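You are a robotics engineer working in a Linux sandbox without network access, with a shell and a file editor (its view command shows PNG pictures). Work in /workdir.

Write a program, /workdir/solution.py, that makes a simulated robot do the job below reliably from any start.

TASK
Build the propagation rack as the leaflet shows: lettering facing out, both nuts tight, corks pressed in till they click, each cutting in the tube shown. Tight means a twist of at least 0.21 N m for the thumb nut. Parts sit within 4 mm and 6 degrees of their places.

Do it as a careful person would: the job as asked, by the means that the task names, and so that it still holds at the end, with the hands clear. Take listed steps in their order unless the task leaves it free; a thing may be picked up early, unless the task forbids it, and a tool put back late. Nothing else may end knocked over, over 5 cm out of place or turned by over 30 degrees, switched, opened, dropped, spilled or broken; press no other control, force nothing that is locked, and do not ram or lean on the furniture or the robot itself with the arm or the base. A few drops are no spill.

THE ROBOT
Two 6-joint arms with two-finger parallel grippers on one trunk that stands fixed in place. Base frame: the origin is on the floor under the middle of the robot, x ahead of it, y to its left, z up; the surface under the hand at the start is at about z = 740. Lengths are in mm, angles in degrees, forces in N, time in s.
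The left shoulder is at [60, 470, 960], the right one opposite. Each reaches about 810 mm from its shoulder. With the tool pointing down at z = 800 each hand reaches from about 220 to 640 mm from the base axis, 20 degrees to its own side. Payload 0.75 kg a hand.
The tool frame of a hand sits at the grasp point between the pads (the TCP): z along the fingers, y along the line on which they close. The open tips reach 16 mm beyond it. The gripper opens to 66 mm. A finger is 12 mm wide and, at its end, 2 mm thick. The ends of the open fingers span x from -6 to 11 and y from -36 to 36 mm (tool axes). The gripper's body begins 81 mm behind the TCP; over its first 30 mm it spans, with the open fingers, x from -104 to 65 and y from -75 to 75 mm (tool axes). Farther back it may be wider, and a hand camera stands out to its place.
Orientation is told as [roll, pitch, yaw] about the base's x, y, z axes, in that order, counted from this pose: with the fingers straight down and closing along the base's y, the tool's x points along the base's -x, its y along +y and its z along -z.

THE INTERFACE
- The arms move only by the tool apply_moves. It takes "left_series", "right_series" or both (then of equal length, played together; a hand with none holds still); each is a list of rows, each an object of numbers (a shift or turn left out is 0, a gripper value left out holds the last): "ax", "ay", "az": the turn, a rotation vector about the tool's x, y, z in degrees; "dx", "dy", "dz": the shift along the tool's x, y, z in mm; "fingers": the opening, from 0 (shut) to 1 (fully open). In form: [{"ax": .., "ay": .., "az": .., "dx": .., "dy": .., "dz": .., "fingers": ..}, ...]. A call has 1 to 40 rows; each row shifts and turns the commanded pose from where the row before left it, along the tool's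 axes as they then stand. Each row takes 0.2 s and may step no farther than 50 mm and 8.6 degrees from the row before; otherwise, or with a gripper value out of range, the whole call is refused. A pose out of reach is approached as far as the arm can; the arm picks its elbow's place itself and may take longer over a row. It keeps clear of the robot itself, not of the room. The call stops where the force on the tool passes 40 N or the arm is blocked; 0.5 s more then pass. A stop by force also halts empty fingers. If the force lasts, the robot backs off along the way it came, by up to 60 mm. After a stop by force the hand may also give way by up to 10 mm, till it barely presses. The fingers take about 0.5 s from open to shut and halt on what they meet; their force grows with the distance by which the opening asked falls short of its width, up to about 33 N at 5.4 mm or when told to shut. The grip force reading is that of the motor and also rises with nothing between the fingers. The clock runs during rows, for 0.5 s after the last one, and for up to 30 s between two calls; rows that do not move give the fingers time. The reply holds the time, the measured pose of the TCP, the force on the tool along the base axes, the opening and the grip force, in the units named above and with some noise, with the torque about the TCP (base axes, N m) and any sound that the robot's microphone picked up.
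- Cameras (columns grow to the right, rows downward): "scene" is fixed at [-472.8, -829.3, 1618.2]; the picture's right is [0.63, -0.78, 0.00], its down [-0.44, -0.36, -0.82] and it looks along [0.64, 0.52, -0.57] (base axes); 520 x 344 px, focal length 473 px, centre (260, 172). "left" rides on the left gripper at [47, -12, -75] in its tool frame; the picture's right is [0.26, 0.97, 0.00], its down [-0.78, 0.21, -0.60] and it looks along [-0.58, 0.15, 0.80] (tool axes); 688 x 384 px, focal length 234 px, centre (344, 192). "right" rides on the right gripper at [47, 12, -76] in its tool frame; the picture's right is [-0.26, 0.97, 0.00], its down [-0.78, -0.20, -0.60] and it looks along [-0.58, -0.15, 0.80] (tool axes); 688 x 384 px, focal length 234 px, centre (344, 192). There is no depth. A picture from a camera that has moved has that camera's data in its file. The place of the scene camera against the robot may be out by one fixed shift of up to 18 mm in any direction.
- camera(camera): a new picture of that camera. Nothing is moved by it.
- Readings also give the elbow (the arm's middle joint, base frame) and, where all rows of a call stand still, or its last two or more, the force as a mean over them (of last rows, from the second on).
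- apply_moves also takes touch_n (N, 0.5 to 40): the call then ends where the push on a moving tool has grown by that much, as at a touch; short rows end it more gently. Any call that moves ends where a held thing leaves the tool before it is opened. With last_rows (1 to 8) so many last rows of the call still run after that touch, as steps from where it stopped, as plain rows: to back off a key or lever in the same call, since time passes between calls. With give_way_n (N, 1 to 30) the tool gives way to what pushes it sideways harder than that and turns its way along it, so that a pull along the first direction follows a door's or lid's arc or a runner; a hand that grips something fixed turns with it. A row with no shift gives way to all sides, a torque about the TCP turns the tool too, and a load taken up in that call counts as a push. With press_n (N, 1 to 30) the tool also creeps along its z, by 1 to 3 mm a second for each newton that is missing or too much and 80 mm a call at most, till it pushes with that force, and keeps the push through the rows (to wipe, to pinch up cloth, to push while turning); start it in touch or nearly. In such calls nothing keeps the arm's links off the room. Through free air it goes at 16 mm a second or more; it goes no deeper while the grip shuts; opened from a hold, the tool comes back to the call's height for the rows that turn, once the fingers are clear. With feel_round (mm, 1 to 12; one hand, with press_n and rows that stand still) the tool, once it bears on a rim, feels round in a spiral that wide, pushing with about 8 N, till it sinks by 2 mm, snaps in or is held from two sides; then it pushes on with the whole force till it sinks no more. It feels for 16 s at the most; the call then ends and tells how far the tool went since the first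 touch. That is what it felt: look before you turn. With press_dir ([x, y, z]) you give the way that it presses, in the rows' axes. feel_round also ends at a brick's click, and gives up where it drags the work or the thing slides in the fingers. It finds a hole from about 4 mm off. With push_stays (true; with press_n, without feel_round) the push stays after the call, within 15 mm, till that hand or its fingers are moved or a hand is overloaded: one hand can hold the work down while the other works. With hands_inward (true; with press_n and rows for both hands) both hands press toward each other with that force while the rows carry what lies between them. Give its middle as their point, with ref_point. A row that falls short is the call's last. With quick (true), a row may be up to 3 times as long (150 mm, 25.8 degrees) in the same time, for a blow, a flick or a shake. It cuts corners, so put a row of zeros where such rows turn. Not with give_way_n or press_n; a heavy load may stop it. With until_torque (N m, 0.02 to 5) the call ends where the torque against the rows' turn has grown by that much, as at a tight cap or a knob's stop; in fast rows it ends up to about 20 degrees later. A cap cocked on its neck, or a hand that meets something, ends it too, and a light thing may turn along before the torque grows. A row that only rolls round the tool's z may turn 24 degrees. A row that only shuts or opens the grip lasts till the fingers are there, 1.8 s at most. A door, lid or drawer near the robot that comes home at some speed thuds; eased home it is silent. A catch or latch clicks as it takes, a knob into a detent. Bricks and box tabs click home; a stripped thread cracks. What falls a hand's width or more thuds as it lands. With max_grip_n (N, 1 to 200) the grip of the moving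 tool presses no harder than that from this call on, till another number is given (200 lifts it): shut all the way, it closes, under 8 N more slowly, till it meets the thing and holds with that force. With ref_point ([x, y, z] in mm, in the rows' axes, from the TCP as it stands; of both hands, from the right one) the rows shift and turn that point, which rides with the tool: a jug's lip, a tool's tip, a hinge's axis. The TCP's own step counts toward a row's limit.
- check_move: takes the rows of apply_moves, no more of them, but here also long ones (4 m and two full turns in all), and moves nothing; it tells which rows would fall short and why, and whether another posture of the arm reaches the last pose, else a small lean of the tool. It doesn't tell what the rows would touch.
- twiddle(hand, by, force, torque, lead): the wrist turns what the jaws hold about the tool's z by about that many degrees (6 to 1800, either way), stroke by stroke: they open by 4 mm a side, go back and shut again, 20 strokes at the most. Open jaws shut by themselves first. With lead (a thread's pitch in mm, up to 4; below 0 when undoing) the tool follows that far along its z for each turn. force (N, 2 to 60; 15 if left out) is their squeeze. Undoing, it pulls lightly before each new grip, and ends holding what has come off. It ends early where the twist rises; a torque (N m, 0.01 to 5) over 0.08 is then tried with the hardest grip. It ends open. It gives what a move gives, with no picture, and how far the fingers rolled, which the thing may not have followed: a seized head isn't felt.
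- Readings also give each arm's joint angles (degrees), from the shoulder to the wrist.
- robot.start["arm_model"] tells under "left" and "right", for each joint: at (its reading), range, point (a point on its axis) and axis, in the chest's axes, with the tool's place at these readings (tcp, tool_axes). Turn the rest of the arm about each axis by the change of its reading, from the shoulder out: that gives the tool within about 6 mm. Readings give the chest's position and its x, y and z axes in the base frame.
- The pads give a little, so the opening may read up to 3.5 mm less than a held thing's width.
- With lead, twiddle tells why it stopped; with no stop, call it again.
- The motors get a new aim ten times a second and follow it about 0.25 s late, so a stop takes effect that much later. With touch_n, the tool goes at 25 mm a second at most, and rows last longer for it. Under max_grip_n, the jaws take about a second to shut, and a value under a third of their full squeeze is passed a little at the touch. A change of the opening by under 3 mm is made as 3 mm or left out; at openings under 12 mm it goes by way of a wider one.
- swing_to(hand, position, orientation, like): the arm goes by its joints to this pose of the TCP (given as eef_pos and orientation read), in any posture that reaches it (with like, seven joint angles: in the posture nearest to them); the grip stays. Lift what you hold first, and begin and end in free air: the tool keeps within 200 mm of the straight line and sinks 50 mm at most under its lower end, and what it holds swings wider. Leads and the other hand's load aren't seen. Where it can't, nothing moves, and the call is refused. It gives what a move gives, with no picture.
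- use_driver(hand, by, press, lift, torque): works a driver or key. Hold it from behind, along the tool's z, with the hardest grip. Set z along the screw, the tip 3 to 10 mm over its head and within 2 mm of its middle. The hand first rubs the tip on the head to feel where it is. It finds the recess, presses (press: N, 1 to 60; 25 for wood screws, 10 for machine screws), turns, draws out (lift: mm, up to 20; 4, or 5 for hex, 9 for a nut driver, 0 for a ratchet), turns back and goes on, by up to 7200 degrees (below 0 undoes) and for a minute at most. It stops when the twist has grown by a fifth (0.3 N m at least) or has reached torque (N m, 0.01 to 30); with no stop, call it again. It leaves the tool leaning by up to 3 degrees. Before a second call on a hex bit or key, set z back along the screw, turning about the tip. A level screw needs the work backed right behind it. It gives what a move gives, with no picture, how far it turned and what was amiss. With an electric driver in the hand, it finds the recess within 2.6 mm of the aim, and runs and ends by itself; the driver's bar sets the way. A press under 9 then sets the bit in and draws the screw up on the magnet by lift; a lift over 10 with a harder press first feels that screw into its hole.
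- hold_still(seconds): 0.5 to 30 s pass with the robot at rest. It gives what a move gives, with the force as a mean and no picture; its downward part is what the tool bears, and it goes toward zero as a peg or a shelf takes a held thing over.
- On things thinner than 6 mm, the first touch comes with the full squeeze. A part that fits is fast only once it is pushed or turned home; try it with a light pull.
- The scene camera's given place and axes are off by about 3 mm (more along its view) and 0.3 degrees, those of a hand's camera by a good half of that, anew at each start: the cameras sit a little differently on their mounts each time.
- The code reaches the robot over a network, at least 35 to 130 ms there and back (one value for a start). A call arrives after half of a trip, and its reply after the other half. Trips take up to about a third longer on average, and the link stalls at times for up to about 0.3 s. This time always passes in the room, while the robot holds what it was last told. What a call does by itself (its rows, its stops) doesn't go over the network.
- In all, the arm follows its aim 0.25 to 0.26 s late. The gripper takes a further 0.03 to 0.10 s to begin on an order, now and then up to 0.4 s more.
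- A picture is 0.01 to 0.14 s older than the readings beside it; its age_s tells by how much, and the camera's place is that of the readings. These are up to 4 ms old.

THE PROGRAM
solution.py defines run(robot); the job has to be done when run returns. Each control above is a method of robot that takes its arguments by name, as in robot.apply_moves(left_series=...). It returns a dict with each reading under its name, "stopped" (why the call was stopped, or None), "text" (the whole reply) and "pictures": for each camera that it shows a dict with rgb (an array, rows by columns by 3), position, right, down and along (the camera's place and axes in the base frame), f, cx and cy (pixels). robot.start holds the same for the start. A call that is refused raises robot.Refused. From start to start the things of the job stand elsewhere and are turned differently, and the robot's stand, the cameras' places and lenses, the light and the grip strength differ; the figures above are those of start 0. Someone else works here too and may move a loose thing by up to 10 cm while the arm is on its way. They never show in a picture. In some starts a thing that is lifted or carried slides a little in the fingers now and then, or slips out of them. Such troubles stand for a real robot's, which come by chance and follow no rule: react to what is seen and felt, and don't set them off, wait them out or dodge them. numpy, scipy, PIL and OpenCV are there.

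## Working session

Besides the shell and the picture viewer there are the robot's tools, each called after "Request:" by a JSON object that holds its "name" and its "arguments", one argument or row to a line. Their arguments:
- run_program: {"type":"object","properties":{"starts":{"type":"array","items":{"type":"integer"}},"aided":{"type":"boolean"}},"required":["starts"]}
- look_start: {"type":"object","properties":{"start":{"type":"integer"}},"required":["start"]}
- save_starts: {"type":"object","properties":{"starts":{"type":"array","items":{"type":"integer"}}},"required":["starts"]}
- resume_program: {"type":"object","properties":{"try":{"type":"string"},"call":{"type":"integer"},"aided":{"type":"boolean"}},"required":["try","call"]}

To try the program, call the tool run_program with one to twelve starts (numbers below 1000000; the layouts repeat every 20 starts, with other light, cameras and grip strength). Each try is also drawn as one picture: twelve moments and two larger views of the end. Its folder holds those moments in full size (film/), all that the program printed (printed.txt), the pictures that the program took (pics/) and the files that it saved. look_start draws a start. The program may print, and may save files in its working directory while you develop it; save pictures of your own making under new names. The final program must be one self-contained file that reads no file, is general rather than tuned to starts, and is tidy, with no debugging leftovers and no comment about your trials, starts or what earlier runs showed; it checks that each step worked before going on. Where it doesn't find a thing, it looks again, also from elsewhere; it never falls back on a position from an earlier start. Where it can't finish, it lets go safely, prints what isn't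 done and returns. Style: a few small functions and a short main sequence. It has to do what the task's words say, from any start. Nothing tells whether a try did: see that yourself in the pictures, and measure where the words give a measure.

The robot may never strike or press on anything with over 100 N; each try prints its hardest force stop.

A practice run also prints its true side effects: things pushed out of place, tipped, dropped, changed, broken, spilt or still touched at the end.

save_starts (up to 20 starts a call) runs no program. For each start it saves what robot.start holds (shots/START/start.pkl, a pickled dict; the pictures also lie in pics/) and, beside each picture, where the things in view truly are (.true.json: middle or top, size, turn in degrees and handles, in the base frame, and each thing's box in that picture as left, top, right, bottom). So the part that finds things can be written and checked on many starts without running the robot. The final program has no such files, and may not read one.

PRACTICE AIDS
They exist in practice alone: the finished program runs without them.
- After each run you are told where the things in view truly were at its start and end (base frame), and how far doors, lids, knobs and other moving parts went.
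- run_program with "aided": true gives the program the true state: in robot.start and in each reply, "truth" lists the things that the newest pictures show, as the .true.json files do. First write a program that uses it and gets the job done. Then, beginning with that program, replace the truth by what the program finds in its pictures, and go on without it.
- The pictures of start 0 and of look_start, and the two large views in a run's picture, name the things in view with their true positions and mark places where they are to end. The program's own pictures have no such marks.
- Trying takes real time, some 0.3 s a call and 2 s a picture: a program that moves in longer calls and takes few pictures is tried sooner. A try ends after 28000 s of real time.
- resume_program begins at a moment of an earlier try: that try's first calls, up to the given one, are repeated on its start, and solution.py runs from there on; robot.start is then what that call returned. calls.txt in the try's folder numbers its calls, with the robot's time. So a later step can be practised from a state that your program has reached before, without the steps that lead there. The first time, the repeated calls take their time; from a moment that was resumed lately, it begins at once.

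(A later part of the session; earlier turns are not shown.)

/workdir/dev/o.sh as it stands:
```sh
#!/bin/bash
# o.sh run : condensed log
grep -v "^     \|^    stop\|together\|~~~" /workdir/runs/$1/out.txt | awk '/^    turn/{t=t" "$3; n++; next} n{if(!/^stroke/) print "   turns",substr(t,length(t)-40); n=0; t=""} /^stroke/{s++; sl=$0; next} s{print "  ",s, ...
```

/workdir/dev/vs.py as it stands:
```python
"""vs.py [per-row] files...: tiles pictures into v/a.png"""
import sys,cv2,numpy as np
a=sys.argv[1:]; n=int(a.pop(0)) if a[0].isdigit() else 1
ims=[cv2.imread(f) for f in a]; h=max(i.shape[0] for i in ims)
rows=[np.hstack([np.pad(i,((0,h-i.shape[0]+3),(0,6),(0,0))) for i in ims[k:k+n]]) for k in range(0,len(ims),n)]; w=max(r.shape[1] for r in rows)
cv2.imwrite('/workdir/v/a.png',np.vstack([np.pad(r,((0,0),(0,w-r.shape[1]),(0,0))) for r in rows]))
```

```bash
cd /workdir; cat src/60_plan.py src/70_handle.py
```

```text
# ---------------------------------------------------------------- choosing grips

BACK_OFF, LIFT, SLACK = 50, 60, 14     # before a grip and after it; how much wider than the thing the fingers open


class Grips:
    """The ways to hold a shape: the tool's pose in its frame, the width between the pads, and a cost."""

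    def __init__(self, shape, turns, force):
        self.shape, self.turns, self.force = shape, spin(2, np.array(turns)), force
        self.poses, self.widths, self.costs = np.zeros((0, 4, 4)), np.zeros(0), np.zeros(0)

    def add(self, at, width, cost, depths, leans=range(-90, 91, 15), sides=(0, 180), lean_cost=0.5):
        """Grips on the point `at`: the pads close along y of that frame, the fingers lean from its -z."""
        for side, lean, depth in itertools.product(sides, leans, depths):
            pose = at @ spin(2, side) @ spin(1, 180 - lean) @ shift(-2, 0, -depth)
            room = min(self.room(pose @ shift(z=-back), width + SLACK) for back in (0, 12))
            if room > 1 and self.room(pose, width + 4) > -0.5:
                extra = lean_cost * (lean / 45) ** 2 + 0.12 * (depth - depths[0]) + 1.5 * max(4 - room, 0)
                self.poses, self.widths = np.concatenate([self.poses, [pose]]), np.r_[self.widths, width]
                self.costs = np.r_[self.costs, cost + extra]
        return self

    def room(self, pose, width):
        """How far the hand, opened so wide, stays from the shape."""
        spheres = carried(pose, hand_balls(width))
        return (distances(self.shape.solids, spheres[:, :3]).min(1) - spheres[:, 3]).min()


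ROUND, ALL_ROUND = range(0, 360, 15), range(-180, 180, 15)
GRIPS = {grips.shape: grips for grips in (
    Grips(PLATE, [0], 200).add(shift(0, 0, 32), 5, 0, [7])
    .add(shift(-27, 0, 31), 5, .5, [7]).add(shift(27, 0, 31), 5, .5, [7])
    .add(shift(-25, 0, 21) @ spin(0, 90), 42, 2, [11, 14], ALL_ROUND, lean_cost=0)
    .add(shift(25, 0, 21) @ spin(0, 90), 42, 2, [11, 14], ALL_ROUND, lean_cost=0),
    Grips(UPRIGHT, [0, 180], 200).add(shift(z=48), 44, 0, [6, 11], range(-120, 121, 15), [0])
    .add(shift(z=48), 16, .2, [6], sides=[90]).add(shift(z=14), 44, 1, [6, 11], ALL_ROUND, [0], 0)
    .add(shift(z=12), 16, 1, [6], ALL_ROUND, [90], 0),
    Grips(RAIL, [0, 180], 200).add(shift(z=7), 44, 0, [11, 12.5, 14], range(-60, 61, 10), [0], 1),
    Grips(NUT, ROUND, 200).add(shift(z=11.5), 30, 0, [9, 11, 13], range(-90, 91, 10), [0], 2)
    .add(shift(z=3.5), 15, 2, [13.5], range(105, 256, 15), [0], 0),
    Grips(STOPPER, ROUND, 20).add(shift(z=6), 30, 0, [9, 12], sides=[0], lean_cost=1)
    .add(shift(z=-5), 19, 2, [13], range(105, 256, 15), [0], 0),
    Grips(TUBE, ROUND, 20).add(shift(z=101), 25, 0, [9], sides=[0])
    .add(shift(z=55), 25, 1, [5], range(-120, 121, 15), [0], 0),
    Grips(CUTTING, [0], 8).add(shift(z=156), 6.4, 0, [8, 12, 14.5], range(-105, 106, 15), range(0, 360, 10), 0.3)
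    .add(shift(z=161), 6.4, .4, [12, 14.5], range(-105, 106, 15), range(0, 360, 10), 0.3)
    .add(shift(z=105), 6.4, 1, [8, 12, 14.5], range(-135, 136, 15), ROUND, 0)
    .add(shift(z=55), 6.4, 1.5, [8, 14.5], range(-135, 136, 15), ROUND, 0))}


def rate(arm, tools, widths, lift, things, waived=0.0, slack=SLACK):
    """What it costs to come to these tool poses with open fingers, to shut them and to rise again.
    A share of the least room that this needs may be waived."""
    ways = np.array([tools, shift(z=5) @ tools, tools @ shift(z=-18), tools @ shift(z=-BACK_OFF),
                     shift(z=lift / 2) @ tools, shift(z=lift) @ tools])
    q = arm.solve(ways, 8 * waived)
    cost = strain(q).max(0) + (tilt(tools @ spin(0, 180)) / 90) ** 2 * 0.5
    for width in np.unique(widths):
        some = np.isfinite(cost) & (widths == width)
        for way, (least, weight) in enumerate([(-1, 1), (1, 4), (2, 3), (7, 2), (2, 2), (6, 2)]):
            if some.any():
                gap = gaps(arm.body(q[way, some], min(width + slack * (way > 0), OPENING), load=False), things)
                tightness = 1 / np.maximum(gap, 1) if way else ramp(gap, 1, -1)
                cost[some] += np.where(gap > least - waived * abs(least), weight * tightness, np.inf)
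                some &= np.isfinite(cost)
    return cost


RESTS = {NUT: [shift(z=0)], STOPPER: [shift(z=10.3)], RAIL: [shift()],
         UPRIGHT: [shift(z=8) @ spin(1, 90) @ shift(z=-30), shift(z=15)]}     # how a thing may be put down on the table


def front_of(world):
    """Nearer to the robot than this, a thing that slips may fall off the table."""
    return max(world.rack[0].pose[0, 3] - 190, 240)


def stopovers(shape, in_air, count, front):
    """Random poses that both arms may reach, in the air or on the table."""
    poses = spin(2, RANDOM.uniform(0, 360, count))
    if not in_air:
        poses = poses @ RANDOM.choice(RESTS[shape], count) @ RANDOM.choice(GRIPS[shape].turns, count)
        poses[:, :3, 3] += RANDOM.uniform([front, -220, TABLE], [520, 220, TABLE], (count, 3))
        return poses
    if shape is not TUBE:
        leans = np.degrees(np.arccos(RANDOM.uniform(-1, 1, count)))
        poses = poses @ spin(0, leans) @ spin(2, RANDOM.uniform(0, 360, count))
    poses[:, :3, 3] = RANDOM.uniform([front + 20, -90, 860], [front + 180, 90, 1000], (count, 3))
    return poses @ shift(*-shape.skin.mean(0))


class Hold:
    """A way for an arm to hold a thing; `tool` is the tool's pose in the thing's frame."""

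    def __init__(self, arm, tool, width, cost=0.0, slack=SLACK):
        self.arm, self.tool, self.width, self.cost, self.slack = arm, tool, width, cost, slack


def holds_at(world, thing, pose, lift, waived=0.0, slack=SLACK):
    """For each arm and grip, turned about the thing as suits it best: the Hold on a thing at this pose, or None."""
    grips, holds = GRIPS[thing.shape], []
    tools = (pose @ grips.turns[:, None] @ grips.poses).reshape(-1, 4, 4)
    widths = np.tile(grips.widths, len(grips.turns))
    for arm in world.arms:
        costs = rate(arm, tools, widths, lift, world.but(thing), waived, slack).reshape(len(grips.turns), -1)
        best = zip(grips.turns[costs.argmin(0)] @ grips.poses, grips.widths, costs.min(0) + grips.costs / 2)
        holds += [Hold(arm, tool, width, cost, slack) if cost < np.inf else None for tool, width, cost in best]
    return holds


def holds_at_rest(world, thing):
    """The Holds on a thing where it is; in a narrow place the fingers open less and may brush what is there."""
    for waived, slack in ((0, SLACK), (0.7, 8), (1.3, 5.5)):
        holds = holds_at(world, thing, thing.pose, LIFT, waived, slack)
        if any(holds):
            break
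    return holds


def cost_to_take(world, thing, pose):
    return min([hold.cost for hold in holds_at(world, thing, pose, LIFT) if hold], default=np.inf)


def drawn(holds, count, turns):
    """Random picks of these holds, the cheaper ones more often, each turned at random about the thing's axis."""
    chance = np.exp(-np.array([hold.cost for hold in holds]) / 2)
    return [Hold(hold.arm, turn @ hold.tool, hold.width, hold.cost, hold.slack)
            for hold, turn in zip(RANDOM.choice(holds, count, p=chance / chance.sum()), RANDOM.choice(turns, count))]


def crowding(bodies):
    """What it costs that two hands come so near in a handover; each body is given at its grip and drawn back."""
    gap = min(ball_gaps(bodies[0], bodies[1][0]).min(), ball_gaps(bodies[1], bodies[0][0]).min())
    return 25 / gap if gap > 9 else np.inf


def relays(world, thing, firsts, seconds, in_air):
    """Stopovers where the thing can change from one of the first holds to one of the second, the best first:
    the cost, the first hold, the thing's pose there and the second hold."""
    things, back = world.but(thing), np.array([shift(z=-z) for z in (0, 20, BACK_OFF)])
    pairs = list(zip(drawn(firsts, 700, [shift()]), drawn(seconds, 700, GRIPS[thing.shape].turns)))
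    costs = np.array([first.cost + second.cost for first, second in pairs])
    if in_air:
        costs += [crowding([carried(hold.tool @ back, hand_balls(hold.width + SLACK)) for hold in pair])
                  for pair in pairs]
    if np.isinf(costs).all():
        return
    picks = RANDOM.choice(np.flatnonzero(np.isfinite(costs)), 25000)
    poses = stopovers(thing.shape, in_air, len(picks), front_of(world))
    costs = costs[picks] + 2 * ramp(poses[:, 0, 3] - front_of(world), 90, 0)
    tools = poses @ np.array([[hold.tool for hold in side] for side in zip(*pairs)])[:, picks]
    widths = np.array([[hold.width for hold in side] for side in zip(*pairs)])[:, picks]
    rough = costs + sum(strain(hold.arm.solve(tool)) for hold, tool in zip(pairs[0], tools))
    rough[put(tools, HAND_BALLS[:, :3])[..., 2].min((0, 2)) < TABLE + 22] = np.inf
    top = np.argsort(rough)[:min(500, np.isfinite(rough).sum())]
    if not len(top):
        return
    room = [gaps(carried(shift(z=up) @ poses[top], thing.shape.balls()), things) for up in (10, 40)]
    cost = costs[top] + np.where((room[0] > (29 if in_air else 9)) & (room[1] > 20), 0, np.inf)
    for hold, tool, width in zip(pairs[0], tools, widths):
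        cost += rate(hold.arm, tool[top], width[top], 0 if in_air else LIFT, things)
    for total, i in sorted(zip(cost, top))[:min(150, np.isfinite(cost).sum())]:
        pair = pairs[picks[i]]
        bodies = [hold.arm.body(hold.arm.solve(poses[i] @ hold.tool @ back), hold.width + SLACK, load=False)
                  for hold in pair]
        if not in_air or np.isfinite(crowding(bodies)):
            yield total, pair[0], poses[i], pair[1]


def best_relays(world, thing, firsts, seconds, count=1):
    ways = []
    for giver, taker, in_air in itertools.product(world.arms, world.arms, (False, True)):
        sides = [[hold for hold in holds if hold and hold.arm is arm]
                 for arm, holds in ((giver, firsts), (taker, seconds))]
        if all(sides) and (giver is not taker if in_air else thing.shape in RESTS):
            ways += itertools.islice(relays(world, thing, *sides, in_air), count)
    return sorted(ways, key=lambda way: way[0])


def middle_holds(world, thing, lasts):
    """Holds from which the thing can be changed to one of the last ones."""
    grips = GRIPS[thing.shape]
    holds = [Hold(arm, tool, width) for arm in world.arms for tool, width in zip(grips.poses, grips.widths)]
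    ways = best_relays(world, thing, holds, lasts, 150)
    return [Hold(hold.arm, hold.tool, hold.width, cost) for cost, hold, _, _ in ways]


def goal_for_hold(world, thing, goal, lift):
    """The goal, turned as suits the hand that holds the thing, and the cost of that.
    A grip is never quite as planned, so a little less room will do."""
    arm, poses = thing.arm, goal @ GRIPS[thing.shape].turns
    tools = poses @ inv(thing.grip)
    costs = rate(arm, tools, np.full(len(poses), thing.width), lift, world.but(thing), 0.45)
    for i in np.argsort(costs)[:np.isfinite(costs).sum()]:
        if route(arm, arm.reach(shift(z=lift) @ tools[i]), world.but()):
            return poses[i], costs[i]
    return goal, np.inf


def plan(world, thing, goal, lift, regrip=False):
    """How to get a thing to its goal: the first hold and, if it has to change, the stopover and second hold."""
    if thing.arm:
        firsts = [Hold(thing.arm, inv(thing.grip), thing.width)]
        cost, first = np.inf if regrip else goal_for_hold(world, thing, goal, lift)[1] / 4, firsts[0]
    if not thing.arm or cost > 6:
        lasts = holds_at(world, thing, goal, lift)
    if not thing.arm:
        firsts = holds_at_rest(world, thing)
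        cost, first = min(((a.cost + b.cost, a) for a, b in zip(firsts, lasts) if a and b),
                          key=lambda way: way[0], default=(np.inf, None))
    ways = best_relays(world, thing, firsts, lasts) if cost > 6 else []
    if cost > 12 and not ways:
        ways = best_relays(world, thing, firsts, middle_holds(world, thing, lasts))
        note("  two relays")
    note("  plan", thing.name, cost, ways[0][0] if ways else np.inf)
    if ways and ways[0][0] + 1 < cost:
        return ways[0][1:]
    if cost == np.inf:
        raise Trouble("no grip brings the %s to its place" % thing.name)
    return first, None, None
# ---------------------------------------------------------------- taking and putting

SLIPS = np.array([*spin(1, np.array([0, 18, -18, 36, -36, 54, -54])), shift(z=9), shift(z=18),
                  *[shift(x) for x in (9, -9, 18, -18)]])     # how a thing may swing or slide between the pads


class Lost(Trouble):
    """A thing is not where it was thought to be."""

    def __init__(self, thing):
        super().__init__("the %s is not where it was" % thing.name)
        self.thing = thing


def confirm(world, thing, shots):
    """Corrects a thing's pose from new pictures, of which the last one has to show it."""
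    expected, tries = thing.pose, []
    plumb = [(squared(expected, thing.shape), 0.8)] if thing.shape in (NUT, STOPPER) and 2 < tilt(expected) < 20 else []
    for thing.pose, loose in plumb + [(expected, 0.8), (expected, 2.0)]:
        match = fit_together(world, shots[-1].arm, [([thing], *play_of(thing.shape, thing.pose, loose))], shots)[0]
        tries.append((min(match, evidence(world, thing, shots[-1:]) + 0.1), thing.pose))
        if tries[-1][0] > CLEARLY:
            break
    match, thing.pose = max(tries, key=lambda found: found[0])
    if match < 0:
        snap("lost_" + thing.name, shots, world.but(), thing.points().mean(0), 70)
        thing.pose = expected
        raise Lost(thing)


def holding(arm, width):
    return max(width - 5, 1.2) < arm.width < width + 3 and arm.squeeze > 2


def check_hold(thing):
    if not holding(thing.arm, thing.width):
        raise Lost(thing)


def take(world, thing, hold):
    """Takes a thing from where it rests, or from the other hand."""
    arm, giver = hold.arm, thing.arm
    if not giver:
        park(world, arm.other)
    ready = hold.tool @ shift(z=-BACK_OFF)
    shots = view(world, arm, thing.points(), [(thing.pose @ ready @ arm.mount)[:3, 3]])
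    if giver:
        see_in_hand(world, thing, [Shot(giver), *shots])
    arm.open_to(hold.width + hold.slack)
    go(world, arm, thing.pose @ ready)
    shots.append(Shot(arm))
    confirm(world, thing, shots)
    tool = thing.pose @ hold.tool
    note("take", thing.name, arm.side, "lean", tilt(tool @ spin(0, 180)), "width", hold.width)
    snap("take_" + thing.name, shots, world.but(), put(tool, [0, 0, 10]), 45)
    if thing.shape is CUTTING:      # a finger that comes down on it would crush it
        Approach(arm, tool, tool[:3, 2]).through(32, 22, 16, 12, 9, 6, 4, 2, 0, force=5.5)
    else:
        Approach(arm, tool, tool[:3, 2]).through(32, 20, 10, 4, 0)
    arm.shut(GRIPS[thing.shape].force)
    miss = step_between(tool, arm.tool())
    note("  shut", miss, arm.width)
    if not holding(arm, hold.width):
        back_off(arm, hold.width)
        raise Lost(thing)
    old_width, arm.held = thing.width, thing
    thing.arm, thing.width, thing.grip = arm, hold.width, shift(-miss[0], 0, -miss[2]) @ inv(hold.tool)
    if giver:
        giver.held = None
        back_off(giver, old_width)
        park(world, giver)
    else:
        arm.glide(shift(z=LIFT) @ arm.tool(), 5)
    check_hold(thing)


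def back_off(arm, width):
    arm.open_to(width + SLACK)
    arm.glide(arm.tool() @ shift(z=-BACK_OFF))


def let_go(thing, rest=None):
    arm, thing.rest = thing.arm, thing.pose if rest is None else rest
    thing.arm = arm.held = None
    back_off(arm, thing.width)


def see_in_hand(world, thing, shots, plays=()):
    """Measures how the thing sits between the fingers, along with these plays; gives their matches."""
    check_hold(thing)
    pads = thing.arm.tool() @ shift(2, 0, 8)
    plays = [*plays, ([thing], pads, [1.5, 1, 1.5, .7, 2, .7])]
    matches = fit_together(world, thing.arm, plays, shots)
    poses = list(pads @ SLIPS @ inv(pads) @ thing.pose) + [flipped(thing.pose, 30)] * (thing.shape is UPRIGHT)
    for pose in poses:
        slid = Fit(thing.shape, pose, shots, [4, 1, 4, 1, 8, 1], world.but(thing), pads)
        note("  slid?", slid.step, slid.match)
        if slid.match - ENOUGH[thing.shape] > max(matches[-1] + (0.05 if pose is poses[0] else 0.1), 0):
            thing.pose = slid.pose
            matches = fit_together(world, thing.arm, plays, shots)
        if matches[-1] > {UPRIGHT: 0.3, PLATE: 0.2, STOPPER: -0.05}.get(thing.shape, 0.08):
            break
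    slip = step_between(pads, thing.pose @ inv(poses[0]) @ pads)
    if norm(slip[:3]) > 8 or norm(slip[3:]) > 14:
        raise Trouble("the %s has slid in the fingers" % thing.name)
    return matches


def put_down(world, thing, pose):
    arm = thing.arm
    park(world, arm.other)
    go(world, arm, shift(z=30) @ pose @ inv(thing.grip))
    see_in_hand(world, thing, [Shot(arm)])
    Approach(arm, pose @ inv(thing.grip), -Z).through(16, 8, 3, -2)
    note("  down", step_between(pose, thing.pose))
    let_go(thing)


def lay_aside(world, thing):
    """Puts a thing down on a free spot of the table, as flat as it can; a tube stays upright."""
    count, tips = 3000, put(inv(thing.grip), [0, 0, 19])
    poses = stopovers(thing.shape, True, count, front_of(world) + 40)
    poses[:, 1, 3] += RANDOM.uniform(-330, 330, count)
    poses[:, 2, 3] += TABLE + 1 - put(poses, np.vstack([thing.shape.skin, tips]))[..., 2].min(1)
    cost = rate(thing.arm, poses @ inv(thing.grip), np.full(count, thing.width), LIFT, world.but(thing))
    room = gaps(carried(shift(z=12) @ poses, thing.shape.balls()), world.but(thing))
    put_down(world, thing, poses[(cost + put(poses, thing.shape.skin)[..., 2].mean(1) + 99 * (room < 10)).argmin()])


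def rakes(world, cutting):
    """The ways to draw a lying cutting sideways: their cost, the arm, the tool's path and where the cutting ends."""
    things, stem = world.but(cutting), frame([*put(cutting.pose, [0, 0, 100])[:2], TABLE], Z, cutting.pose[:3, 2])
    for behind, length in itertools.product(stem @ spin(2, np.array([90, -90])), (50, 75, 100)):
        moves = np.array([shift(*-part * behind[:3, 0]) for part in np.linspace(-12, length, 9)])
        ends = moves[2:] @ cutting.pose
        if ends[-1, 0, 3] > front_of(world) and gaps(carried(shift(z=5) @ ends, CUTTING.balls()), things).min() > 0:
            cost = cost_to_take(world, cutting, ends[-1])
            for arm, lean in itertools.product(world.arms, (0, 25, 35, 42)):
                tools = moves @ behind @ shift(5) @ spin(1, 180 - lean * np.linspace(1, 0.5, 9)) @ shift(-7, 0, -17)
                yield cost + rate(arm, shift(z=2) @ tools, np.full(9, 36), LIFT, things).max() / 4, arm, tools, ends[-1]


def rake(world, cutting):
    """Draws a lying cutting to where it is easier to get at, with the fingertips set down behind its stem."""
    now = cost_to_take(world, cutting, cutting.pose)
    cost, arm, tools, end = min(rakes(world, cutting) if now > 4 else (), key=lambda way: way[0], default=[np.inf] * 4)
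    note("  rake", now, cost)
    if cost < now:
        park(world, arm.other)
        arm.open_to(36 + SLACK)
        go(world, arm, shift(z=40) @ tools[0])
        confirm(world, cutting, [Shot(arm)])
        way = Approach(arm, tools[0], -Z, (7, 0, 17))
        way.through(25, 12, 5, 0, -3)
        arm.move(arm.rows_along([way.aim_for(*shift(z=-3) @ pair) for pair in zip(tools[1:], tools)]) + [{}])
        note("  raked", step_between(tools[-1], arm.tool()), arm.force)
        arm.glide(shift(z=LIFT) @ arm.tool())
        cutting.pose = end
        raise Lost(cutting)


def fetch(world, thing, goal, lift, regrip):
    """Gets the thing into a hand that can bring it to the goal; with `regrip`, by another grip than it has."""
    if thing.arm:
        park(world, thing.arm.other)
    elif thing.shape is CUTTING and thing.points()[:, 2].mean() < TABLE + 14:
        rake(world, thing)
    for turn in range(4):
        first, stop, second = plan(world, thing, goal, lift, regrip and turn == 0)
        if not thing.arm:
            take(world, thing, first)
        if second is None:
            return
        if put(stop, thing.shape.skin)[:, 2].min() < TABLE + 5:
            put_down(world, thing, stop)
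        else:
            go(world, thing.arm, stop @ first.tool)
            check_hold(thing)
            take(world, thing, second)
    raise Trouble("no grip brings the %s to its place" % thing.name)
```

```bash
cd /workdir; cat src/80_build.py src/85_nuts.py src/86_corks.py src/90_main.py
```

```text
# ---------------------------------------------------------------- putting the parts in their places

ABOVE = 20     # a part is lined up this far above its hole


class Seat:
    """The place of a part: its hosts, its offset on the first of them, and how far above that it enters holes."""

    def __init__(self, part, base, hosts, offset, entries):
        self.part, self.base, self.hosts, self.offset, self.entries = part, base, hosts, offset, entries
        self.clicks = self.doubts = self.failures = 0

    def goal(self):
        if self.part.shape is RAIL:
            a, b = [put(upright.pose, [0, 0, 60]) for upright in self.hosts]
            return frame((a + b) / 2, Z, b - a)
        return frame(put(self.hosts[0].pose, self.offset), Z, self.base.pose[:3, 0])

    def plays(self, rack, loose=1.0):
        """What may have moved since it was last seen: the rack as a whole, and a host on it."""
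        rail = [part for part in rack if part.shape is RAIL]
        return [(rack, rack[0].pose, [1.5, 1.5, 1, .15, .15, .5])] + [
            ([host], host.pose, loose * np.array([.5, .5, .3, .4, .4, .5 * (host.shape is UPRIGHT) + .1]))
            for host in rail + self.hosts if host is not rack[0]]

    def miss(self):
        """How the part's pose differs from the goal."""
        steps = [step_between(goal, self.part.pose) for goal in self.goal() @ GRIPS[self.part.shape].turns]
        return min(steps, key=lambda step: abs(step[5]))

    def filled(self):
        """Whether the part is in its place; a nut moves down its stud, and a cutting leans in its tube."""
        limits = {NUT: (6, 6, 10, 10, 10, 180), CUTTING: (18, 18, 8, 11, 11, 40), TUBE: (4, 4, 4, 5, 5, 180),
                  STOPPER: (4, 4, 4, 8, 8, 180)}.get(self.part.shape, (3.5, 3.5, 3.5, 5, 5, 5))
        return self.part.pose is not None and (abs(self.miss()) < limits).all()


def see_on_rack(world, seat, arm, shots, fast=False):
    """Corrects the poses of the rack and of a part on it; a part that is fast to the rack need not show itself."""
    part, loose = seat.part, 0.3 if fast else 1
    own = ((part.pose @ shift(z=118), [.7, .7, 1, 2.5, 2.5, 3]) if part.shape is CUTTING
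           else (part.pose, [.5 * loose, .5 * loose, .7, .5 * loose, .5 * loose, .5]))
    matches = fit_together(world, arm, seat.plays(world.rack, loose) + [([part], *own)], shots)
    note("  on rack", part.name, seat.miss())
    if (max(matches) if fast else matches[-1]) < 0 or not seat.filled():
        snap("amiss_" + part.name, shots, world.but(), part.points().mean(0), 60)
        raise Lost(part)


def swept(part, goal, height):
    """The spheres that the arm fills while it lowers the part from this height, lets go and backs off."""
    tool = goal @ inv(part.grip)
    way = np.array([shift(z=height) @ tool, shift(z=height / 2) @ tool, tool, tool @ shift(z=-BACK_OFF)])
    return np.vstack(part.arm.body(part.arm.reach(way), OPENING))


def line_up(world, seat):
    """Holds the part over its place and measures both with both cameras; gives the goal."""
    part, arm, height = seat.part, seat.part.arm, seat.entries[0] + ABOVE
    goal, cost = goal_for_hold(world, part, seat.goal(), height)
    if cost == np.inf:
        raise Trouble("this grip does not bring the %s to its place" % part.name)
    turn, tip = inv(seat.goal()) @ goal, part.shape.skin[:, 2].min()
    go(world, arm, shift(z=height) @ goal @ inv(part.grip))
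    shots, path = [Shot(arm)], swept(part, goal, height)
    for _ in range(2):
        for x in STUDS if part.shape is RAIL else (0, 0):
            points = put(goal, np.vstack([ring(10, tip + height + up, 6, x) for up in (-ABOVE, 5)]))
            shots += view(world, arm.other, points, [shot.eye for shot in shots], path)
        matches = see_in_hand(world, part, shots, seat.plays(world.rack))
        if evidence(world, part, shots[1:]) > (CLEARLY if part.shape is CUTTING else 0):
            break
    if max(matches[:-1]) < CLEARLY / 2 - 0.08 * seat.doubts:
        seat.doubts += 1
        raise Lost(world.rack[0])
    snap("up_" + part.name, shots, world.but(), points.mean(0), 40)
    goal = seat.goal() @ turn
    cost = rate(arm, np.array([goal @ inv(part.grip)]), np.array([part.width]), height, world.but(part), 0.9)
    if cost == np.inf or ball_gaps(swept(part, goal, height), arm.other.body(arm.other.q)) < BERTH - 6:
        raise Trouble("the %s sits askew in the fingers" % part.name)
    return goal


def grope(way, depth, patience):
    """Goes down to this distance from the goal with a light touch, feeling about where the part catches."""
    lowest, stalls = way.left(), 0
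    while lowest > depth and stalls < (patience if lowest > 2.5 else 2):
        way.step(lowest - 4 - stalls / 2, 0.5 if stalls else 0.25, True, 0.2 * stalls)
        lowest, stalls = (way.left(), 0) if way.left() < lowest - 1.2 else (lowest, stalls + 1)
    note("  worked", way.left(), stalls)
    return way.left()


def has_entered(world, seat):
    """Whether the pictures show the tip of a long part in its hole: it may have swung aside in the fingers."""
    part = seat.part
    shots = [Shot(part.arm), Shot(part.arm.other)]
    matches = see_in_hand(world, part, shots, seat.plays(world.rack))
    snap("in_" + part.name, shots, world.but(), part.pose[:3, 3], 45)
    note("  entered", seat.miss(), matches[-1])
    return matches[-1] > -0.05 and norm(seat.miss()[:2]) < 8


def insert(world, seat, goal):
    """Lowers the part into its holes."""
    part = seat.part
    tip, breadth = put(part.grip, [0, 0, part.shape.skin[:, 2].min()]), max(np.ptp(part.shape.skin[:, 0]) / 2, 15)
    way = Approach(part.arm, goal @ inv(part.grip), -Z, tip, breadth)
    for entry in seat.entries:
        if not way.through(*np.arange(way.left() - 12, entry + 26, -12), *np.add(entry, [19, 13, 8, 5, 2.5])):
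            raise Trouble("something is in the way of the %s" % part.name)
        if entry > 30 and not (grope(way, entry - 11, 14) < entry - 9 and has_entered(world, seat)):
            raise Trouble("the %s misses its hole" % part.name)
    if part.shape is NUT:
        start_thread(world, way, part)
    elif grope(way, -1, 14) > (10 if part.shape is TUBE else min(entry - 4, 4.5)):     # a tube slides home by itself
        raise Trouble("the %s does not go down" % part.name)


def install(world, seat):
    """Fetches the part, puts it in its place and looks whether it stays there."""
    part, height = seat.part, seat.entries[0] + ABOVE
    fetch(world, part, seat.goal(), height, regrip=seat.failures % 5 == 4)
    arm, seat.clicks = part.arm, world.clicks()
    goal = line_up(world, seat)
    try:
        insert(world, seat, goal)
    except Trouble:
        snap("stuck_" + part.name, [Shot(arm.other), Shot(arm)], world.but(), put(goal, [0, 0, seat.entries[0]]), 45)
        arm.glide(shift(z=height - (part.pose - goal)[2, 3]) @ arm.tool(), 5)
        raise
    world.rack.append(part)
    let_go(part, seat.goal() @ spin(2, heading(inv(seat.goal())[:3, :3] @ part.pose[:3, 0])))
    shots = [Shot(arm.other), Shot(arm)]
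    see_on_rack(world, seat, arm, shots)
    snap("seated_" + part.name, shots, world.but(), put(part.pose, [0, 0, part.shape.skin[:, 2].min() + seat.entries[0]]), 45)
# ---------------------------------------------------------------- tightening a nut

PITCH, ARC_STEP, LEAST_BEND = 1.0, 4, 42     # a straighter elbow cannot hold its height well enough
TIGHT = 0.27     # N m of twist on top of what a freely running nut takes


def arcs(world, arm, nut, tool):
    """The stretches of a clockwise way round the nut, begun at this tool pose, that the arm can follow."""
    axis = frame(nut.pose[:3, 3], Z)
    tools = axis @ spin(2, -np.arange(0, 720, ARC_STEP)) @ inv(axis) @ tool
    q = arm.solve(tools, -4) + 0 * arm.solve(shift(z=ABOVE) @ tools)
    good = (q[:, 2] > LEAST_BEND) & (abs(np.diff(q[:, 5], prepend=q[0, 5])) < 30)
    if good.any():
        good[good] = gaps(arm.body(q[good], 44, load=False), world.but(nut)) > 2
    return [tools[stretch] for stretch in ndimage.find_objects(ndimage.label(good)[0])]


def best_arc(world, arms, nut):
    """The arm and its longest stroke for which the hand leans least."""
    head, found = frame(put(nut.pose, [0, 0, 11.5]), Z), []
    for lean in (0, 12, -12, 20, -20, 28, -28, 36, -36):
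        tool = head @ spin(1, 180 - lean) @ shift(-1, 0, -11)
        found += [(arm, tools) for arm in arms for tools in arcs(world, arm, nut, tool)]
        best = max(found, key=lambda way: len(way[1]) - 3 * np.nanmean(strain(way[0].solve(way[1]))), default=None)
        if best and len(best[1]) * ARC_STEP > 110 - abs(lean):
            return best
    raise Trouble("there is no room to turn the nut")


def turn_along(way, tools, start, end):
    """Follows a part of the arc, bearing down so that the loose upright stays in its socket; gives the twist."""
    arm, down = way.arm, shift(z=-4 - tilt(tools[0] @ spin(0, 180)) / 4)
    stops = np.linspace(start, end, int(np.ceil((end - start) / 1.5)) + 1).round().astype(int)[1:]
    path = [way.aim_for(down @ tools[i], down @ tools[max(i - 5, 0)]) for i in stops]
    reply = arm.move(arm.rows_along(path) + [{}])
    twist = np.dot(reply[arm.side + "_torque"], arm.read_pose[:3, 2]) / arm.tool()[2, 2]
    note("    turn", end, twist, arm.width, arm.tool()[:3, 3] - tools[end][:3, 3])
    return twist


def start_thread(world, way, nut):
    """Sets the nut on the tip of its stud and gives it a first turn."""
    if not -2.5 < grope(way, 0.3, 4) < 2.5:
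        raise Trouble("the nut misses its stud")
    with contextlib.suppress(Trouble):     # it stays there: once turned, it would lift the upright with it
        park(world, nut.arm.other)
        for tools in arcs(world, nut.arm, nut, way.goal)[:1]:
            if np.allclose(tools[0], way.goal):
                turn_along(way, tools, 0, min(len(tools) - 1, 40))


def stroke(way, tools, twists, free):
    """Turns the nut along the arc, the more gently the more it resists; tells whether it is tight."""
    at = 0
    while at < len(tools) - 1 and way.arm.width > 27.3:
        rises = np.array(twists[-5:] or [0]) - np.median(twists[:12] or [0])
        if rises[-2:].mean() > TIGHT or rises.min() > TIGHT - 0.07:
            return True
        count = 20 if free else 1 if rises[-1] > 0.09 else 4
        start, at = at, min(at + count, len(tools) - 1)
        twists.append(turn_along(way, tools, start, at))
    return False


def tighten(world, seat):
    nut, twists = seat.part, []
    arm = best_arc(world, world.arms, nut)[0]
    park(world, arm.other)
    arm.open_to(30 + SLACK)
    for _ in range(50):
        tools, expected = best_arc(world, [arm], nut)[1], nut.pose[:3, 3]
        go(world, arm, shift(z=ABOVE) @ tools[0])
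        see_on_rack(world, seat, arm, [Shot(arm)], True)
        tools = shift(*nut.pose[:3, 3] - expected) @ tools
        height = put(inv(seat.hosts[0].pose), nut.pose[:3, 3])[2] - 72
        way = Approach(arm, tools[0], -Z, (0, 0, 11))
        way.through(12, 6, 2, 0)
        arm.shut(200)
        note("stroke", len(tools) * ARC_STEP, "lean", tilt(tools[0] @ spin(0, 180)), "height", height, arm.width)
        if not 26 < arm.width < 32:
            back_off(arm, 30)
            raise Lost(nut)
        tight = stroke(way, tools, twists, height > 3.2 * PITCH)
        arm.open_to(30 + SLACK)
        arm.glide(shift(z=ABOVE) @ arm.tool())
        nut.pose = shift(z=-PITCH * len(tools) * ARC_STEP / 360 * (height > 0)) @ nut.pose
        if tight:
            return
    raise Trouble("the nut does not get tight")
# ---------------------------------------------------------------- pressing a cork home

TIPS_APART = 19


def press_home(world, seat):
    """Presses on the cork's head with both fingertips till it clicks."""
    cork = seat.part
    tips = np.array([spin(2, yaw) @ spin(1, 180 - lean) @ shift(-6 if lean else -2, 0, -17)
                     for yaw in ROUND for lean in (0, 10, 20, 30, 40)])
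    tools = shift(*put(cork.pose, [0, 0, 12])) @ tips
    widths, leans = np.full(len(tips), TIPS_APART - SLACK), tilt(tips @ spin(0, 180))
    costs = [rate(arm, tools, widths, ABOVE, world.but(cork)) + leans / 15 for arm in world.arms]
    side, best = np.unravel_index(np.argmin(costs), np.shape(costs))
    arm = world.arms[side]
    park(world, arm.other)
    go(world, arm, shift(z=30) @ tools[best])
    arm.open_to(OPENING)
    see_on_rack(world, seat, arm, [Shot(arm)])
    arm.open_to(TIPS_APART)
    tool = shift(*put(cork.pose, [0, 0, 12])) @ tips[best]
    way = Approach(arm, tool, -Z, (2, 0, 17))
    if way.through(18, 11, 6, 3, 0):
        way.push(35, lambda: world.clicks() > seat.clicks)
    arm.glide(shift(z=30) @ tool)
    if world.clicks() == seat.clicks:
        raise Trouble("the cork does not click")
# ---------------------------------------------------------------- the job

PARTS = [("base", BASE, 1), ("parts tray", PARTS_TRAY, 1), ("plant tray", PLANT_TRAY, 1), ("name plate", PLATE, 1),
         ("upright", UPRIGHT, 2), ("rail", RAIL, 1), ("thumb nut", NUT, 2), ("tube", TUBE, 4), ("cork", STOPPER, 4),
         *[(name, CUTTING, 1) for name in LEAVES]]


def survey(world):
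    """Calibrates the arms and finds every thing."""
    shots = look_round(world)
    world.add("leaflet", LEAFLET, leaflet_pose(calibrate(world.arms, shots)))
    for name, shape, count in PARTS:
        for _ in range(count):
            world.add(name, shape)
    world.rack = world.of(BASE)
    found = find_missing(world, shots)
    level(world, shots)
    find_all(world, found)
    note("FOUND", "".join("\n   %s %s %.0f %.2f" % (t.name, t.points().mean(0).round(), tilt(t.pose), t.margin) for t in world.things[2:]))


def steps_of_leaflet(world):
    """All seats, in the leaflet's order.  Within a step, the arm that brings the parts begins at its far end."""
    base, plate, rail = world.of(BASE) + world.of(PLATE) + world.of(RAIL)
    way = -1 if base.pose[1, 0] > 0 else 1      # through the base's holes from the robot's left to its right
    uprights, nuts, tubes, corks = [sorted(world.of(shape), key=lambda part: -part.pose[1, 3])
                                    for shape in (UPRIGHT, NUT, TUBE, STOPPER)]
    return ([Seat(plate, base, [base], (0, -36, -16), [16])]
            + [Seat(upright, base, [base], (x, 12, 0), [15]) for upright, x in zip(uprights, STUDS[::way])][::-1]
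            + [Seat(rail, base, uprights, None, [22])]
            + [Seat(nut, base, [upright], (0, 0, 78), [4]) for nut, upright in zip(nuts, uprights)]
            + [Seat(tube, base, [base], (x, 12, -15), [87, 15]) for tube, x in zip(tubes, SOCKETS[::way])]
            + [Seat(cork, base, [tube], (0, 0, 111), [10.3]) for cork, tube in zip(corks, tubes)][::-1]
            + [Seat(cutting, base, [cork], (0, 0, -106), [118, 7])
               for cutting, cork in zip(world.of(CUTTING)[::way], corks)])


def next_seat(world, to_do):
    """Within a step the order is free: a part that is hard to get at waits till the others have made room."""
    step, costs = [seat for seat in to_do if seat.part.shape is to_do[0].part.shape], []
    for seat in step:
        costs.append(cost_to_take(world, seat.part, seat.part.pose))
        if costs[-1] < 4:
            break
    return step[np.argmin(costs)]


def get_clear(world):
    """After trouble: notes what has fallen from a hand, and draws both hands back from whatever they are near."""
    fallen = []
    for arm in world.arms:
        thing = arm.held
        if thing and not holding(arm, thing.width):
            thing.rest, thing.arm, arm.held = shift(z=TABLE - thing.points()[:, 2].min()) @ thing.pose, None, None
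            fallen.append(thing)
        arm.settle(arm.q)
        if (room_for(arm, arm.q, world.but(*fallen)) < [15 if arm.held else 4, 4 - BERTH]).any():
            if not arm.held:
                arm.open_to(arm.width + SLACK / 2)
            arm.glide((shift(z=30) @ arm.tool() if arm.held else arm.tool() @ shift(z=-30)), 4)
    return fallen


def recover(world, seat, trouble):
    """Finds again what was moved or dropped."""
    for thing in {*get_clear(world), trouble.thing if isinstance(trouble, Lost) else seat.part}:
        if thing.pose is not None and not thing.arm:
            look_closer(world, thing)
    find_all(world, [])
    if seat.part in world.rack:
        world.rack.remove(seat.part)
    if not seat.part.arm and seat.filled():
        world.rack.append(seat.part)


def build(world, seat):
    if seat.part not in world.rack:
        install(world, seat)
    if seat.part.shape is NUT:
        tighten(world, seat)
    if seat.part.shape is STOPPER and world.clicks() == seat.clicks:
        press_home(world, seat)


def work_through(world, to_do):
    """Fills the seats one by one; after trouble it looks what has happened and tries again."""
    seat, trouble = to_do[0], None
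    while to_do:
        try:
            if trouble:
                recover(world, seat, trouble)
            if not (trouble and (seat.part.arm or seat.part in world.rack)):
                seat = next_seat(world, to_do)
            note("STEP", seat.part.name, keep(world, to_do)) if not trouble else note("AGAIN", seat.part.name)
            build(world, seat)
            to_do.remove(seat)
            trouble = None
        except (Trouble, world.robot.Refused, LookupError, ValueError) as error:
            trouble, seat.failures = error, seat.failures + 1
            note("TROUBLE", seat.part.name, trouble, "" if isinstance(error, Trouble) else traceback.format_exc())
            if seat.failures == 19:
                raise


def clear_hands(world):
    """Lays down what a hand still holds and parks both arms."""
    get_clear(world)
    for arm in world.arms:
        if arm.held:
            lay_aside(world, arm.held)
    for arm in world.arms:
        park(world, arm)


def run(robot):
    world, to_do = World(robot), None
    try:
        survey(world)
        to_do = steps_of_leaflet(world)
        work_through(world, to_do)
    except Exception as trouble:
        note(traceback.format_exc())
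        left = ", ".join(seat.part.name for seat in to_do) if to_do else "all steps"
        print("Stopped, as %s. Not done: %s." % (trouble, left))
    try:
        clear_hands(world)
    except Exception as trouble:
        note(traceback.format_exc())
        print("The hands are not clear: %s." % trouble)
```

```bash
cd /workdir; python3 dev/vs.py 1 runs/049_start705/snap/011_take_rail.png runs/049_start705/snap/012_closer_rail.png; dev/o.sh 049_start705 170 | tail -60; cat dev/replay.py
```

```text
  slid? [ 0.05  0.22 -0.17  0.15 -0.14  0.28] 0.77
    settled 30.88 [-0.24 -1.74  0.12  0.26  0.29 -0.12]
  worked 0.47 2
  on rack name plate [ 0.14  0.62  0.09 -0.49  0.05 -0.13]
STEP upright state 2 call 121 t 212
  plan upright inf 3.01
take upright left lean 0.6 width 44.0
    settled 50.15 [-0.7   0.16  0.    0.07 -0.08 -0.21]
  shut [ 0.31  0.41 -0.36 -0.    0.08  0.1 ] 42.8
  slid? [ 0.   -0.01  0.01  0.02 -0.01 -0.05] 0.83
    settled 28.6 [ 0.88  0.4   0.    0.13  0.21 -0.1 ]
  down [ 0.92 -0.38  1.32 -0.19 -0.29  0.02]
  plan upright 1.31 inf
take upright right lean 15.28 width 44.0
    settled 47.4 [-0.82  0.63  0.   -0.1  -0.1   0.4 ]
  shut [ 0.69  1.13  1.58 -0.14  0.39 -0.47] 42.9
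  slid? [-0.12 -0.56 -0.06  0.19  1.29 -0.03] 0.61
    settled 32.07 [ 1.29 -0.23  0.34 -0.05  0.02  0.09]
  worked 0.27 2
  on rack upright [ 0.21  0.11  0.66  0.55 -0.03  0.23]
STEP upright state 3 call 194 t 361
  plan upright 1.12 inf
take upright left lean 1.06 width 44.0
    settled 50.15 [-0.16 -0.76  0.    0.24  0.15  0.21]
  shut [-0.05  0.27  0.38  0.01 -0.16 -0.06] 42.9
  slid? [ 1.06 -0.01 -0.02  0.03  0.33  0.03] 0.8
    settled 30.81 [-0.22 -0.24  0.01  0.16  0.2   0.06]
  worked 0.73 2
  on rack upright [ 0.37  0.13  0.2  -0.37 -0.36  0.05]
STEP rail state 4 call 239 t 452
  plan rail 2.64 inf
take rail right lean 0.3 width 44.0
    settled 49.4 [ 0.96 -0.24  0.   -0.05  0.18 -0.06]
  shut [-0.18 -0.99  0.31  0.04  0.02 -0.19] 0.0
TROUBLE rail the rail is not where it was 
fit rail [255.21 -99.55 747.01] 0.37 0.01 707.76 [0.01]
fit rail [479.85 331.71 746.24] 0.02 0.04 63.12 [0.04 0.04]
fit rail [481.13 331.12 746.49] 0.0 0.03 64.78 [0.03 0.03]
fit rail [483.41 338.62 746.49] 0.01 0.03 67.16 [0.03 0.03]
fit rail [480.9  330.83 746.45] 0.0 0.03 65.12 [0.03 0.03]
fit rail [ 183.41 -132.45  745.65] 0.19 0.19 317.36 [0.19 0.19]
fit rail [ 192.22 -103.61  747.71] 0.14 0.11 388.27 [0.09 0.09]
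fit rail [ 201.27 -100.85  748.95] 0.11 0.07 536.48 [0.06 0.06]
fit rail [614.58 106.68 746.45] 0.01 0.03 223.63 [0.03 0.03]
fit rail [197.64 -94.33 748.75] 0.11 0.11 815.59 [0.11 0.11]
fit rail [ 192.41 -114.32  746.49] 0.07 0.1 780.4 [0.1 0.1]
fit rail [ 184.22 -118.57  748.04] 0.25 0.17 673.96 [0.15 0.15]
fit rail [ 193.39 -104.51  748.76] 0.05 0.12 778.4 [0.1 0.1]
Traceback (most recent call last):
  File "solution.py", line 2175, in run
    work_through(world, to_do)
  File "solution.py", line 2146, in work_through
    recover(world, seat, trouble)
  File "solution.py", line 2124, in recover
    find_all(world, [])
  File "solution.py", line 1390, in find_all
    raise Hopeless("the %s is nowhere to be seen" % missing(world)[0].name)
<run_path>.Hopeless: the rail is nowhere to be seen

cpu 65.5 calls 423
"""replay.py RUN... : re-runs a run's own solution against its recorded replies and dumps the cases met on the way."""
import sys,os,glob,pickle,io,types,cv2,numpy as np,time
def make_pickler(mod,f,files):
    shapes={id(v):k for k,v in vars(mod).items() if isinstance(v,mod.Shape)}
    class P(pickle.Pickler):
        def persistent_id(s,o):
            if id(o) in shapes: return ('shape',shapes[id(o)])
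            if isinstance(o,type) and o.__module__==mod.__name__: return ('class',o.__name__)
            if isinstance(o,(Robot,mod.Recorder)): return ('robot',)
            if isinstance(o,np.ndarray) and id(o) in files: return ('pic',files[id(o)][0])
        def reducer_override(s,o):
            if isinstance(o,(mod.Shot,mod.Arm,mod.World,mod.Thing,mod.Seat)):
                d=dict(o.__dict__)
                if 'maps' in d: d['maps']={}
                return (blank,(type(o).__name__,),d)
            return NotImplemented
    return P(f)
def blank(name):
    import sol
    return object.__new__(getattr(sol,name))
def case(f):
    import sol
    class U(pickle.Unpickler):
        def persistent_load(s,p):
            return getattr(sol,p[1]) if p[0] in('shape','class') else None if p[0]=='robot' else cv2.imread(p[1])[:,:,::-1].copy()
        def find_class(s,m,n): return blank if n=='blank' else super().find_class(m,n)
    return U(open(f,'rb')).load()
class Robot:
    class Refused(Exception): pass
    def __init__(s,run,files):
        s.log=pickle.load(open(run+'/rec.pkl','rb')); s.start=s.log[0][2]; s.i=0; s.n=0; s.reg=files; s.off=0
        s.files=sorted([f for f in glob.glob(run+'/pics/*.png') if not os.path.basename(f).startswith('000_')],key=lambda f:int(os.path.basename(f).split('_')[0]))
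    def __getattr__(s,name):
        def call(**k):
            s.i+=1; n,k0,r=s.log[s.i]
            if n!=name: raise SystemExit('diverged at %d: %s %s'%(s.i,n,name))
            if isinstance(r,str): raise s.Refused(r)
            if name=='camera':
                r=dict(r); r['pictures']={c:dict(p) for c,p in r['pictures'].items()}
                a=r['pictures'][k['camera']]['rgb']=cv2.imread(s.files[s.n])[:,:,::-1].copy(); s.reg[id(a)]=(s.files[s.n],a); s.n+=1
                while len(s.reg)>90: s.reg.pop(next(iter(s.reg)))
            return r
        return call
if __name__=='__main__':
    run='/workdir/runs/'+sys.argv[1]; out='/workdir/cases/'+sys.argv[1]; os.makedirs(out,exist_ok=True); os.chdir(out)
    mod=types.ModuleType('solx'); sys.modules['solx']=mod; exec(compile(open(run+'/solution.py').read(),'solx','exec'),vars(mod))
    files={}; R=Robot(run,files); mod.snap=lambda *a:None; mod.keep=lambda *a:''; mod.note=lambda *a:None
    def hook(name):
        f=getattr(mod,name)
        def g(*a,**k):
            fr=sys._getframe(1); t=[x for x in a if isinstance(x,(mod.Thing,mod.Seat))][0]; t=getattr(t,'part',t)
            with open('%04d_%s_%s_%s.pkl'%(R.i,name,fr.f_code.co_name,t.name.replace(' ','-')),'wb') as o: make_pickler(mod,o,files).dump((a,k,fr.f_locals.get('seat')))
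            return f(*a,**k)
        setattr(mod,name,g)
    for n in('see_in_hand','see_on_rack','confirm'): hook(n)
    f0=mod.look_at
    def look_at(*a):
        sh=f0(*a); fr=sys._getframe(1)
        if fr.f_code.co_name=='look_closer':
            with open('%04d_closer_%s.pkl'%(R.i,fr.f_locals['thing'].name.replace(' ','-')),'wb') as o: make_pickler(mod,o,files).dump(((a[0],fr.f_locals['thing'],sh),{},None))
        return sh
    mod.look_at=look_at
    t=time.time(); mod.run(R); os.remove('rec.pkl'); print(sys.argv[1],R.i,len(R.log)-1,round(time.time()-t),open('out.txt').read()[-200:])
```

View /workdir/v/a.png

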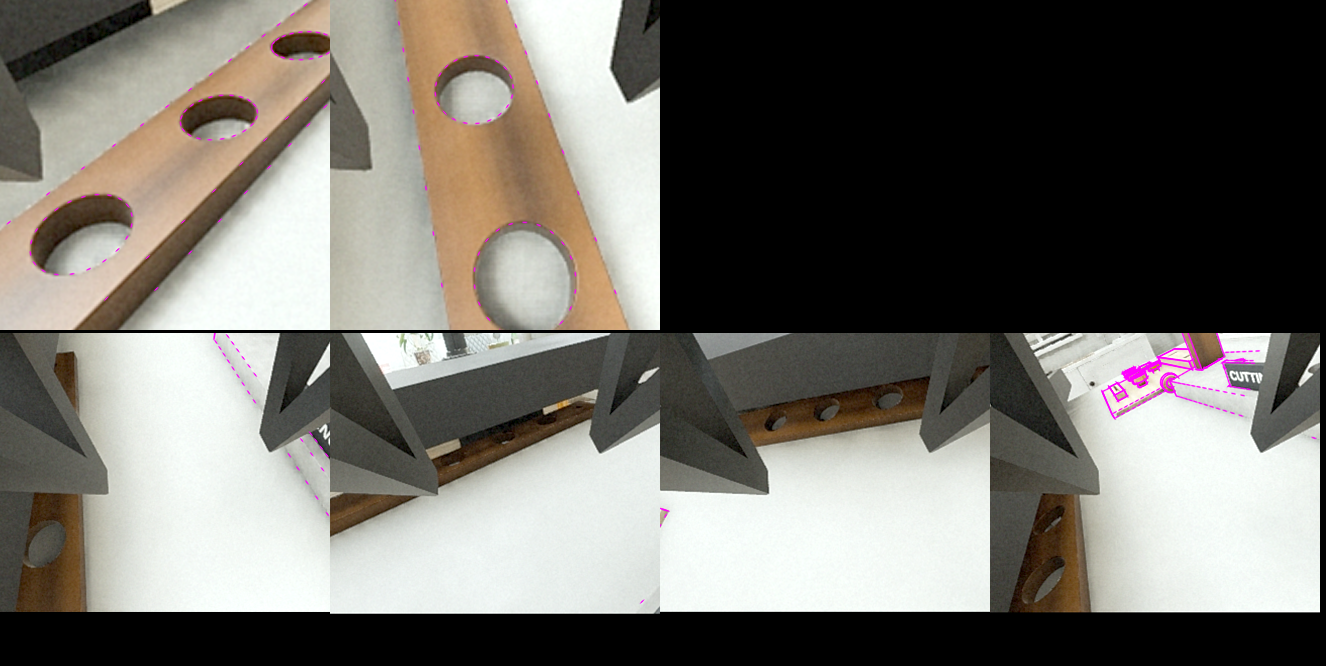

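```bash
cd /workdir; export OMP_NUM_THREADS=1 OPENBLAS_NUM_THREADS=1; (python3 dev/replay.py 049_start705 & python3 dev/replay.py 049_start715; wait); ls cases/049_start705 | tail -3; ls cases/049_start715 | tail -12; ls runs/049_start705/ runs/049_start705/film; cat dev/st.py
```

```text
Stopped, as the rail is nowhere to be seen. Not done: rail, thumb nut, thumb nut, tube, tube, tube, tube, cork, cork, cork, cork, green cutting, pink cutting, white cutting, purple cutting.
049_start705 423 423 66 cpu 64.6 calls 423

Stopped, as the tube is nowhere to be seen. Not done: tube, tube, cork, cork, cork, cork, green cutting, pink cutting, white cutting, purple cutting.
049_start715 1372 1372 118 cpu 116.2 calls 1372

0247_confirm_take_rail.pkl
0271_closer_rail.pkl
out.txt
1000_see_in_hand_has_entered_tube.pkl
1019_see_on_rack_install_tube.pkl
1028_confirm_take_tube.pkl
1046_see_in_hand_line_up_tube.pkl
1060_see_in_hand_has_entered_tube.pkl
1100_see_in_hand_line_up_tube.pkl
1115_see_in_hand_has_entered_tube.pkl
1154_see_in_hand_line_up_tube.pkl
1162_see_in_hand_line_up_tube.pkl
1176_see_in_hand_has_entered_tube.pkl
1221_closer_tube.pkl
out.txt
runs/049_start705/:
calls.txt
film
film.png
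out.txt
pics
printed.txt
rec.pkl
snap
solution.py
state_1.pkl
state_2.pkl
state_3.pkl
state_4.pkl

runs/049_start705/film:
00_0s.png
01_23s.png
02_59s.png
03_82s.png
04_139s.png
05_178s.png
06_256s.png
07_320s.png
08_450s.png
09_556s.png
10_731s.png
11_812s.png
import sys,pickle,glob,numpy as np,copy
sys.path.insert(0,'/workdir/dev'); import sol; from sol import *
np.set_printoptions(precision=1,suppress=True,linewidth=200)
SHAPES={k:v for k,v in vars(sol).items() if isinstance(v,Shape)}
class R: pass
def load(run,state,call=None):
    L=pickle.load(open('/workdir/runs/%s/rec.pkl'%run,'rb')); r=R(); r.start=pickle.load(open('/workdir/shots/0/start.pkl','rb'))
    r.start.update({k:v for k,v in L[0][2].items() if k!='pictures'})
    W=World(r); S=pickle.load(open('/workdir/runs/%s/state_%d.pkl'%(run,state),'rb')); W.things=T=[]
    for a,v in zip(W.arms,S['arms']): a.errors,a.cast,a.mount,a.aim,_,a.shoulder=v
    for n,sh,rest,side,grip,width,margin,colours in S['things']:
        t=W.add(n,SHAPES[sh],rest); t.grip,t.width,t.margin,t.colours=grip,width,margin,colours
    W.rack=[T[i] for i in S['rack']]
    if call is not None:
        while not(isinstance(L[call][2],dict) and 'left_orientation' in L[call][2]): call-=1
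        for a in W.arms: a.read(L[call][2])
    return W,[Seat(T[p],T[b],[T[h] for h in hs],o,e) for p,b,hs,o,e in S['seats']],L
```

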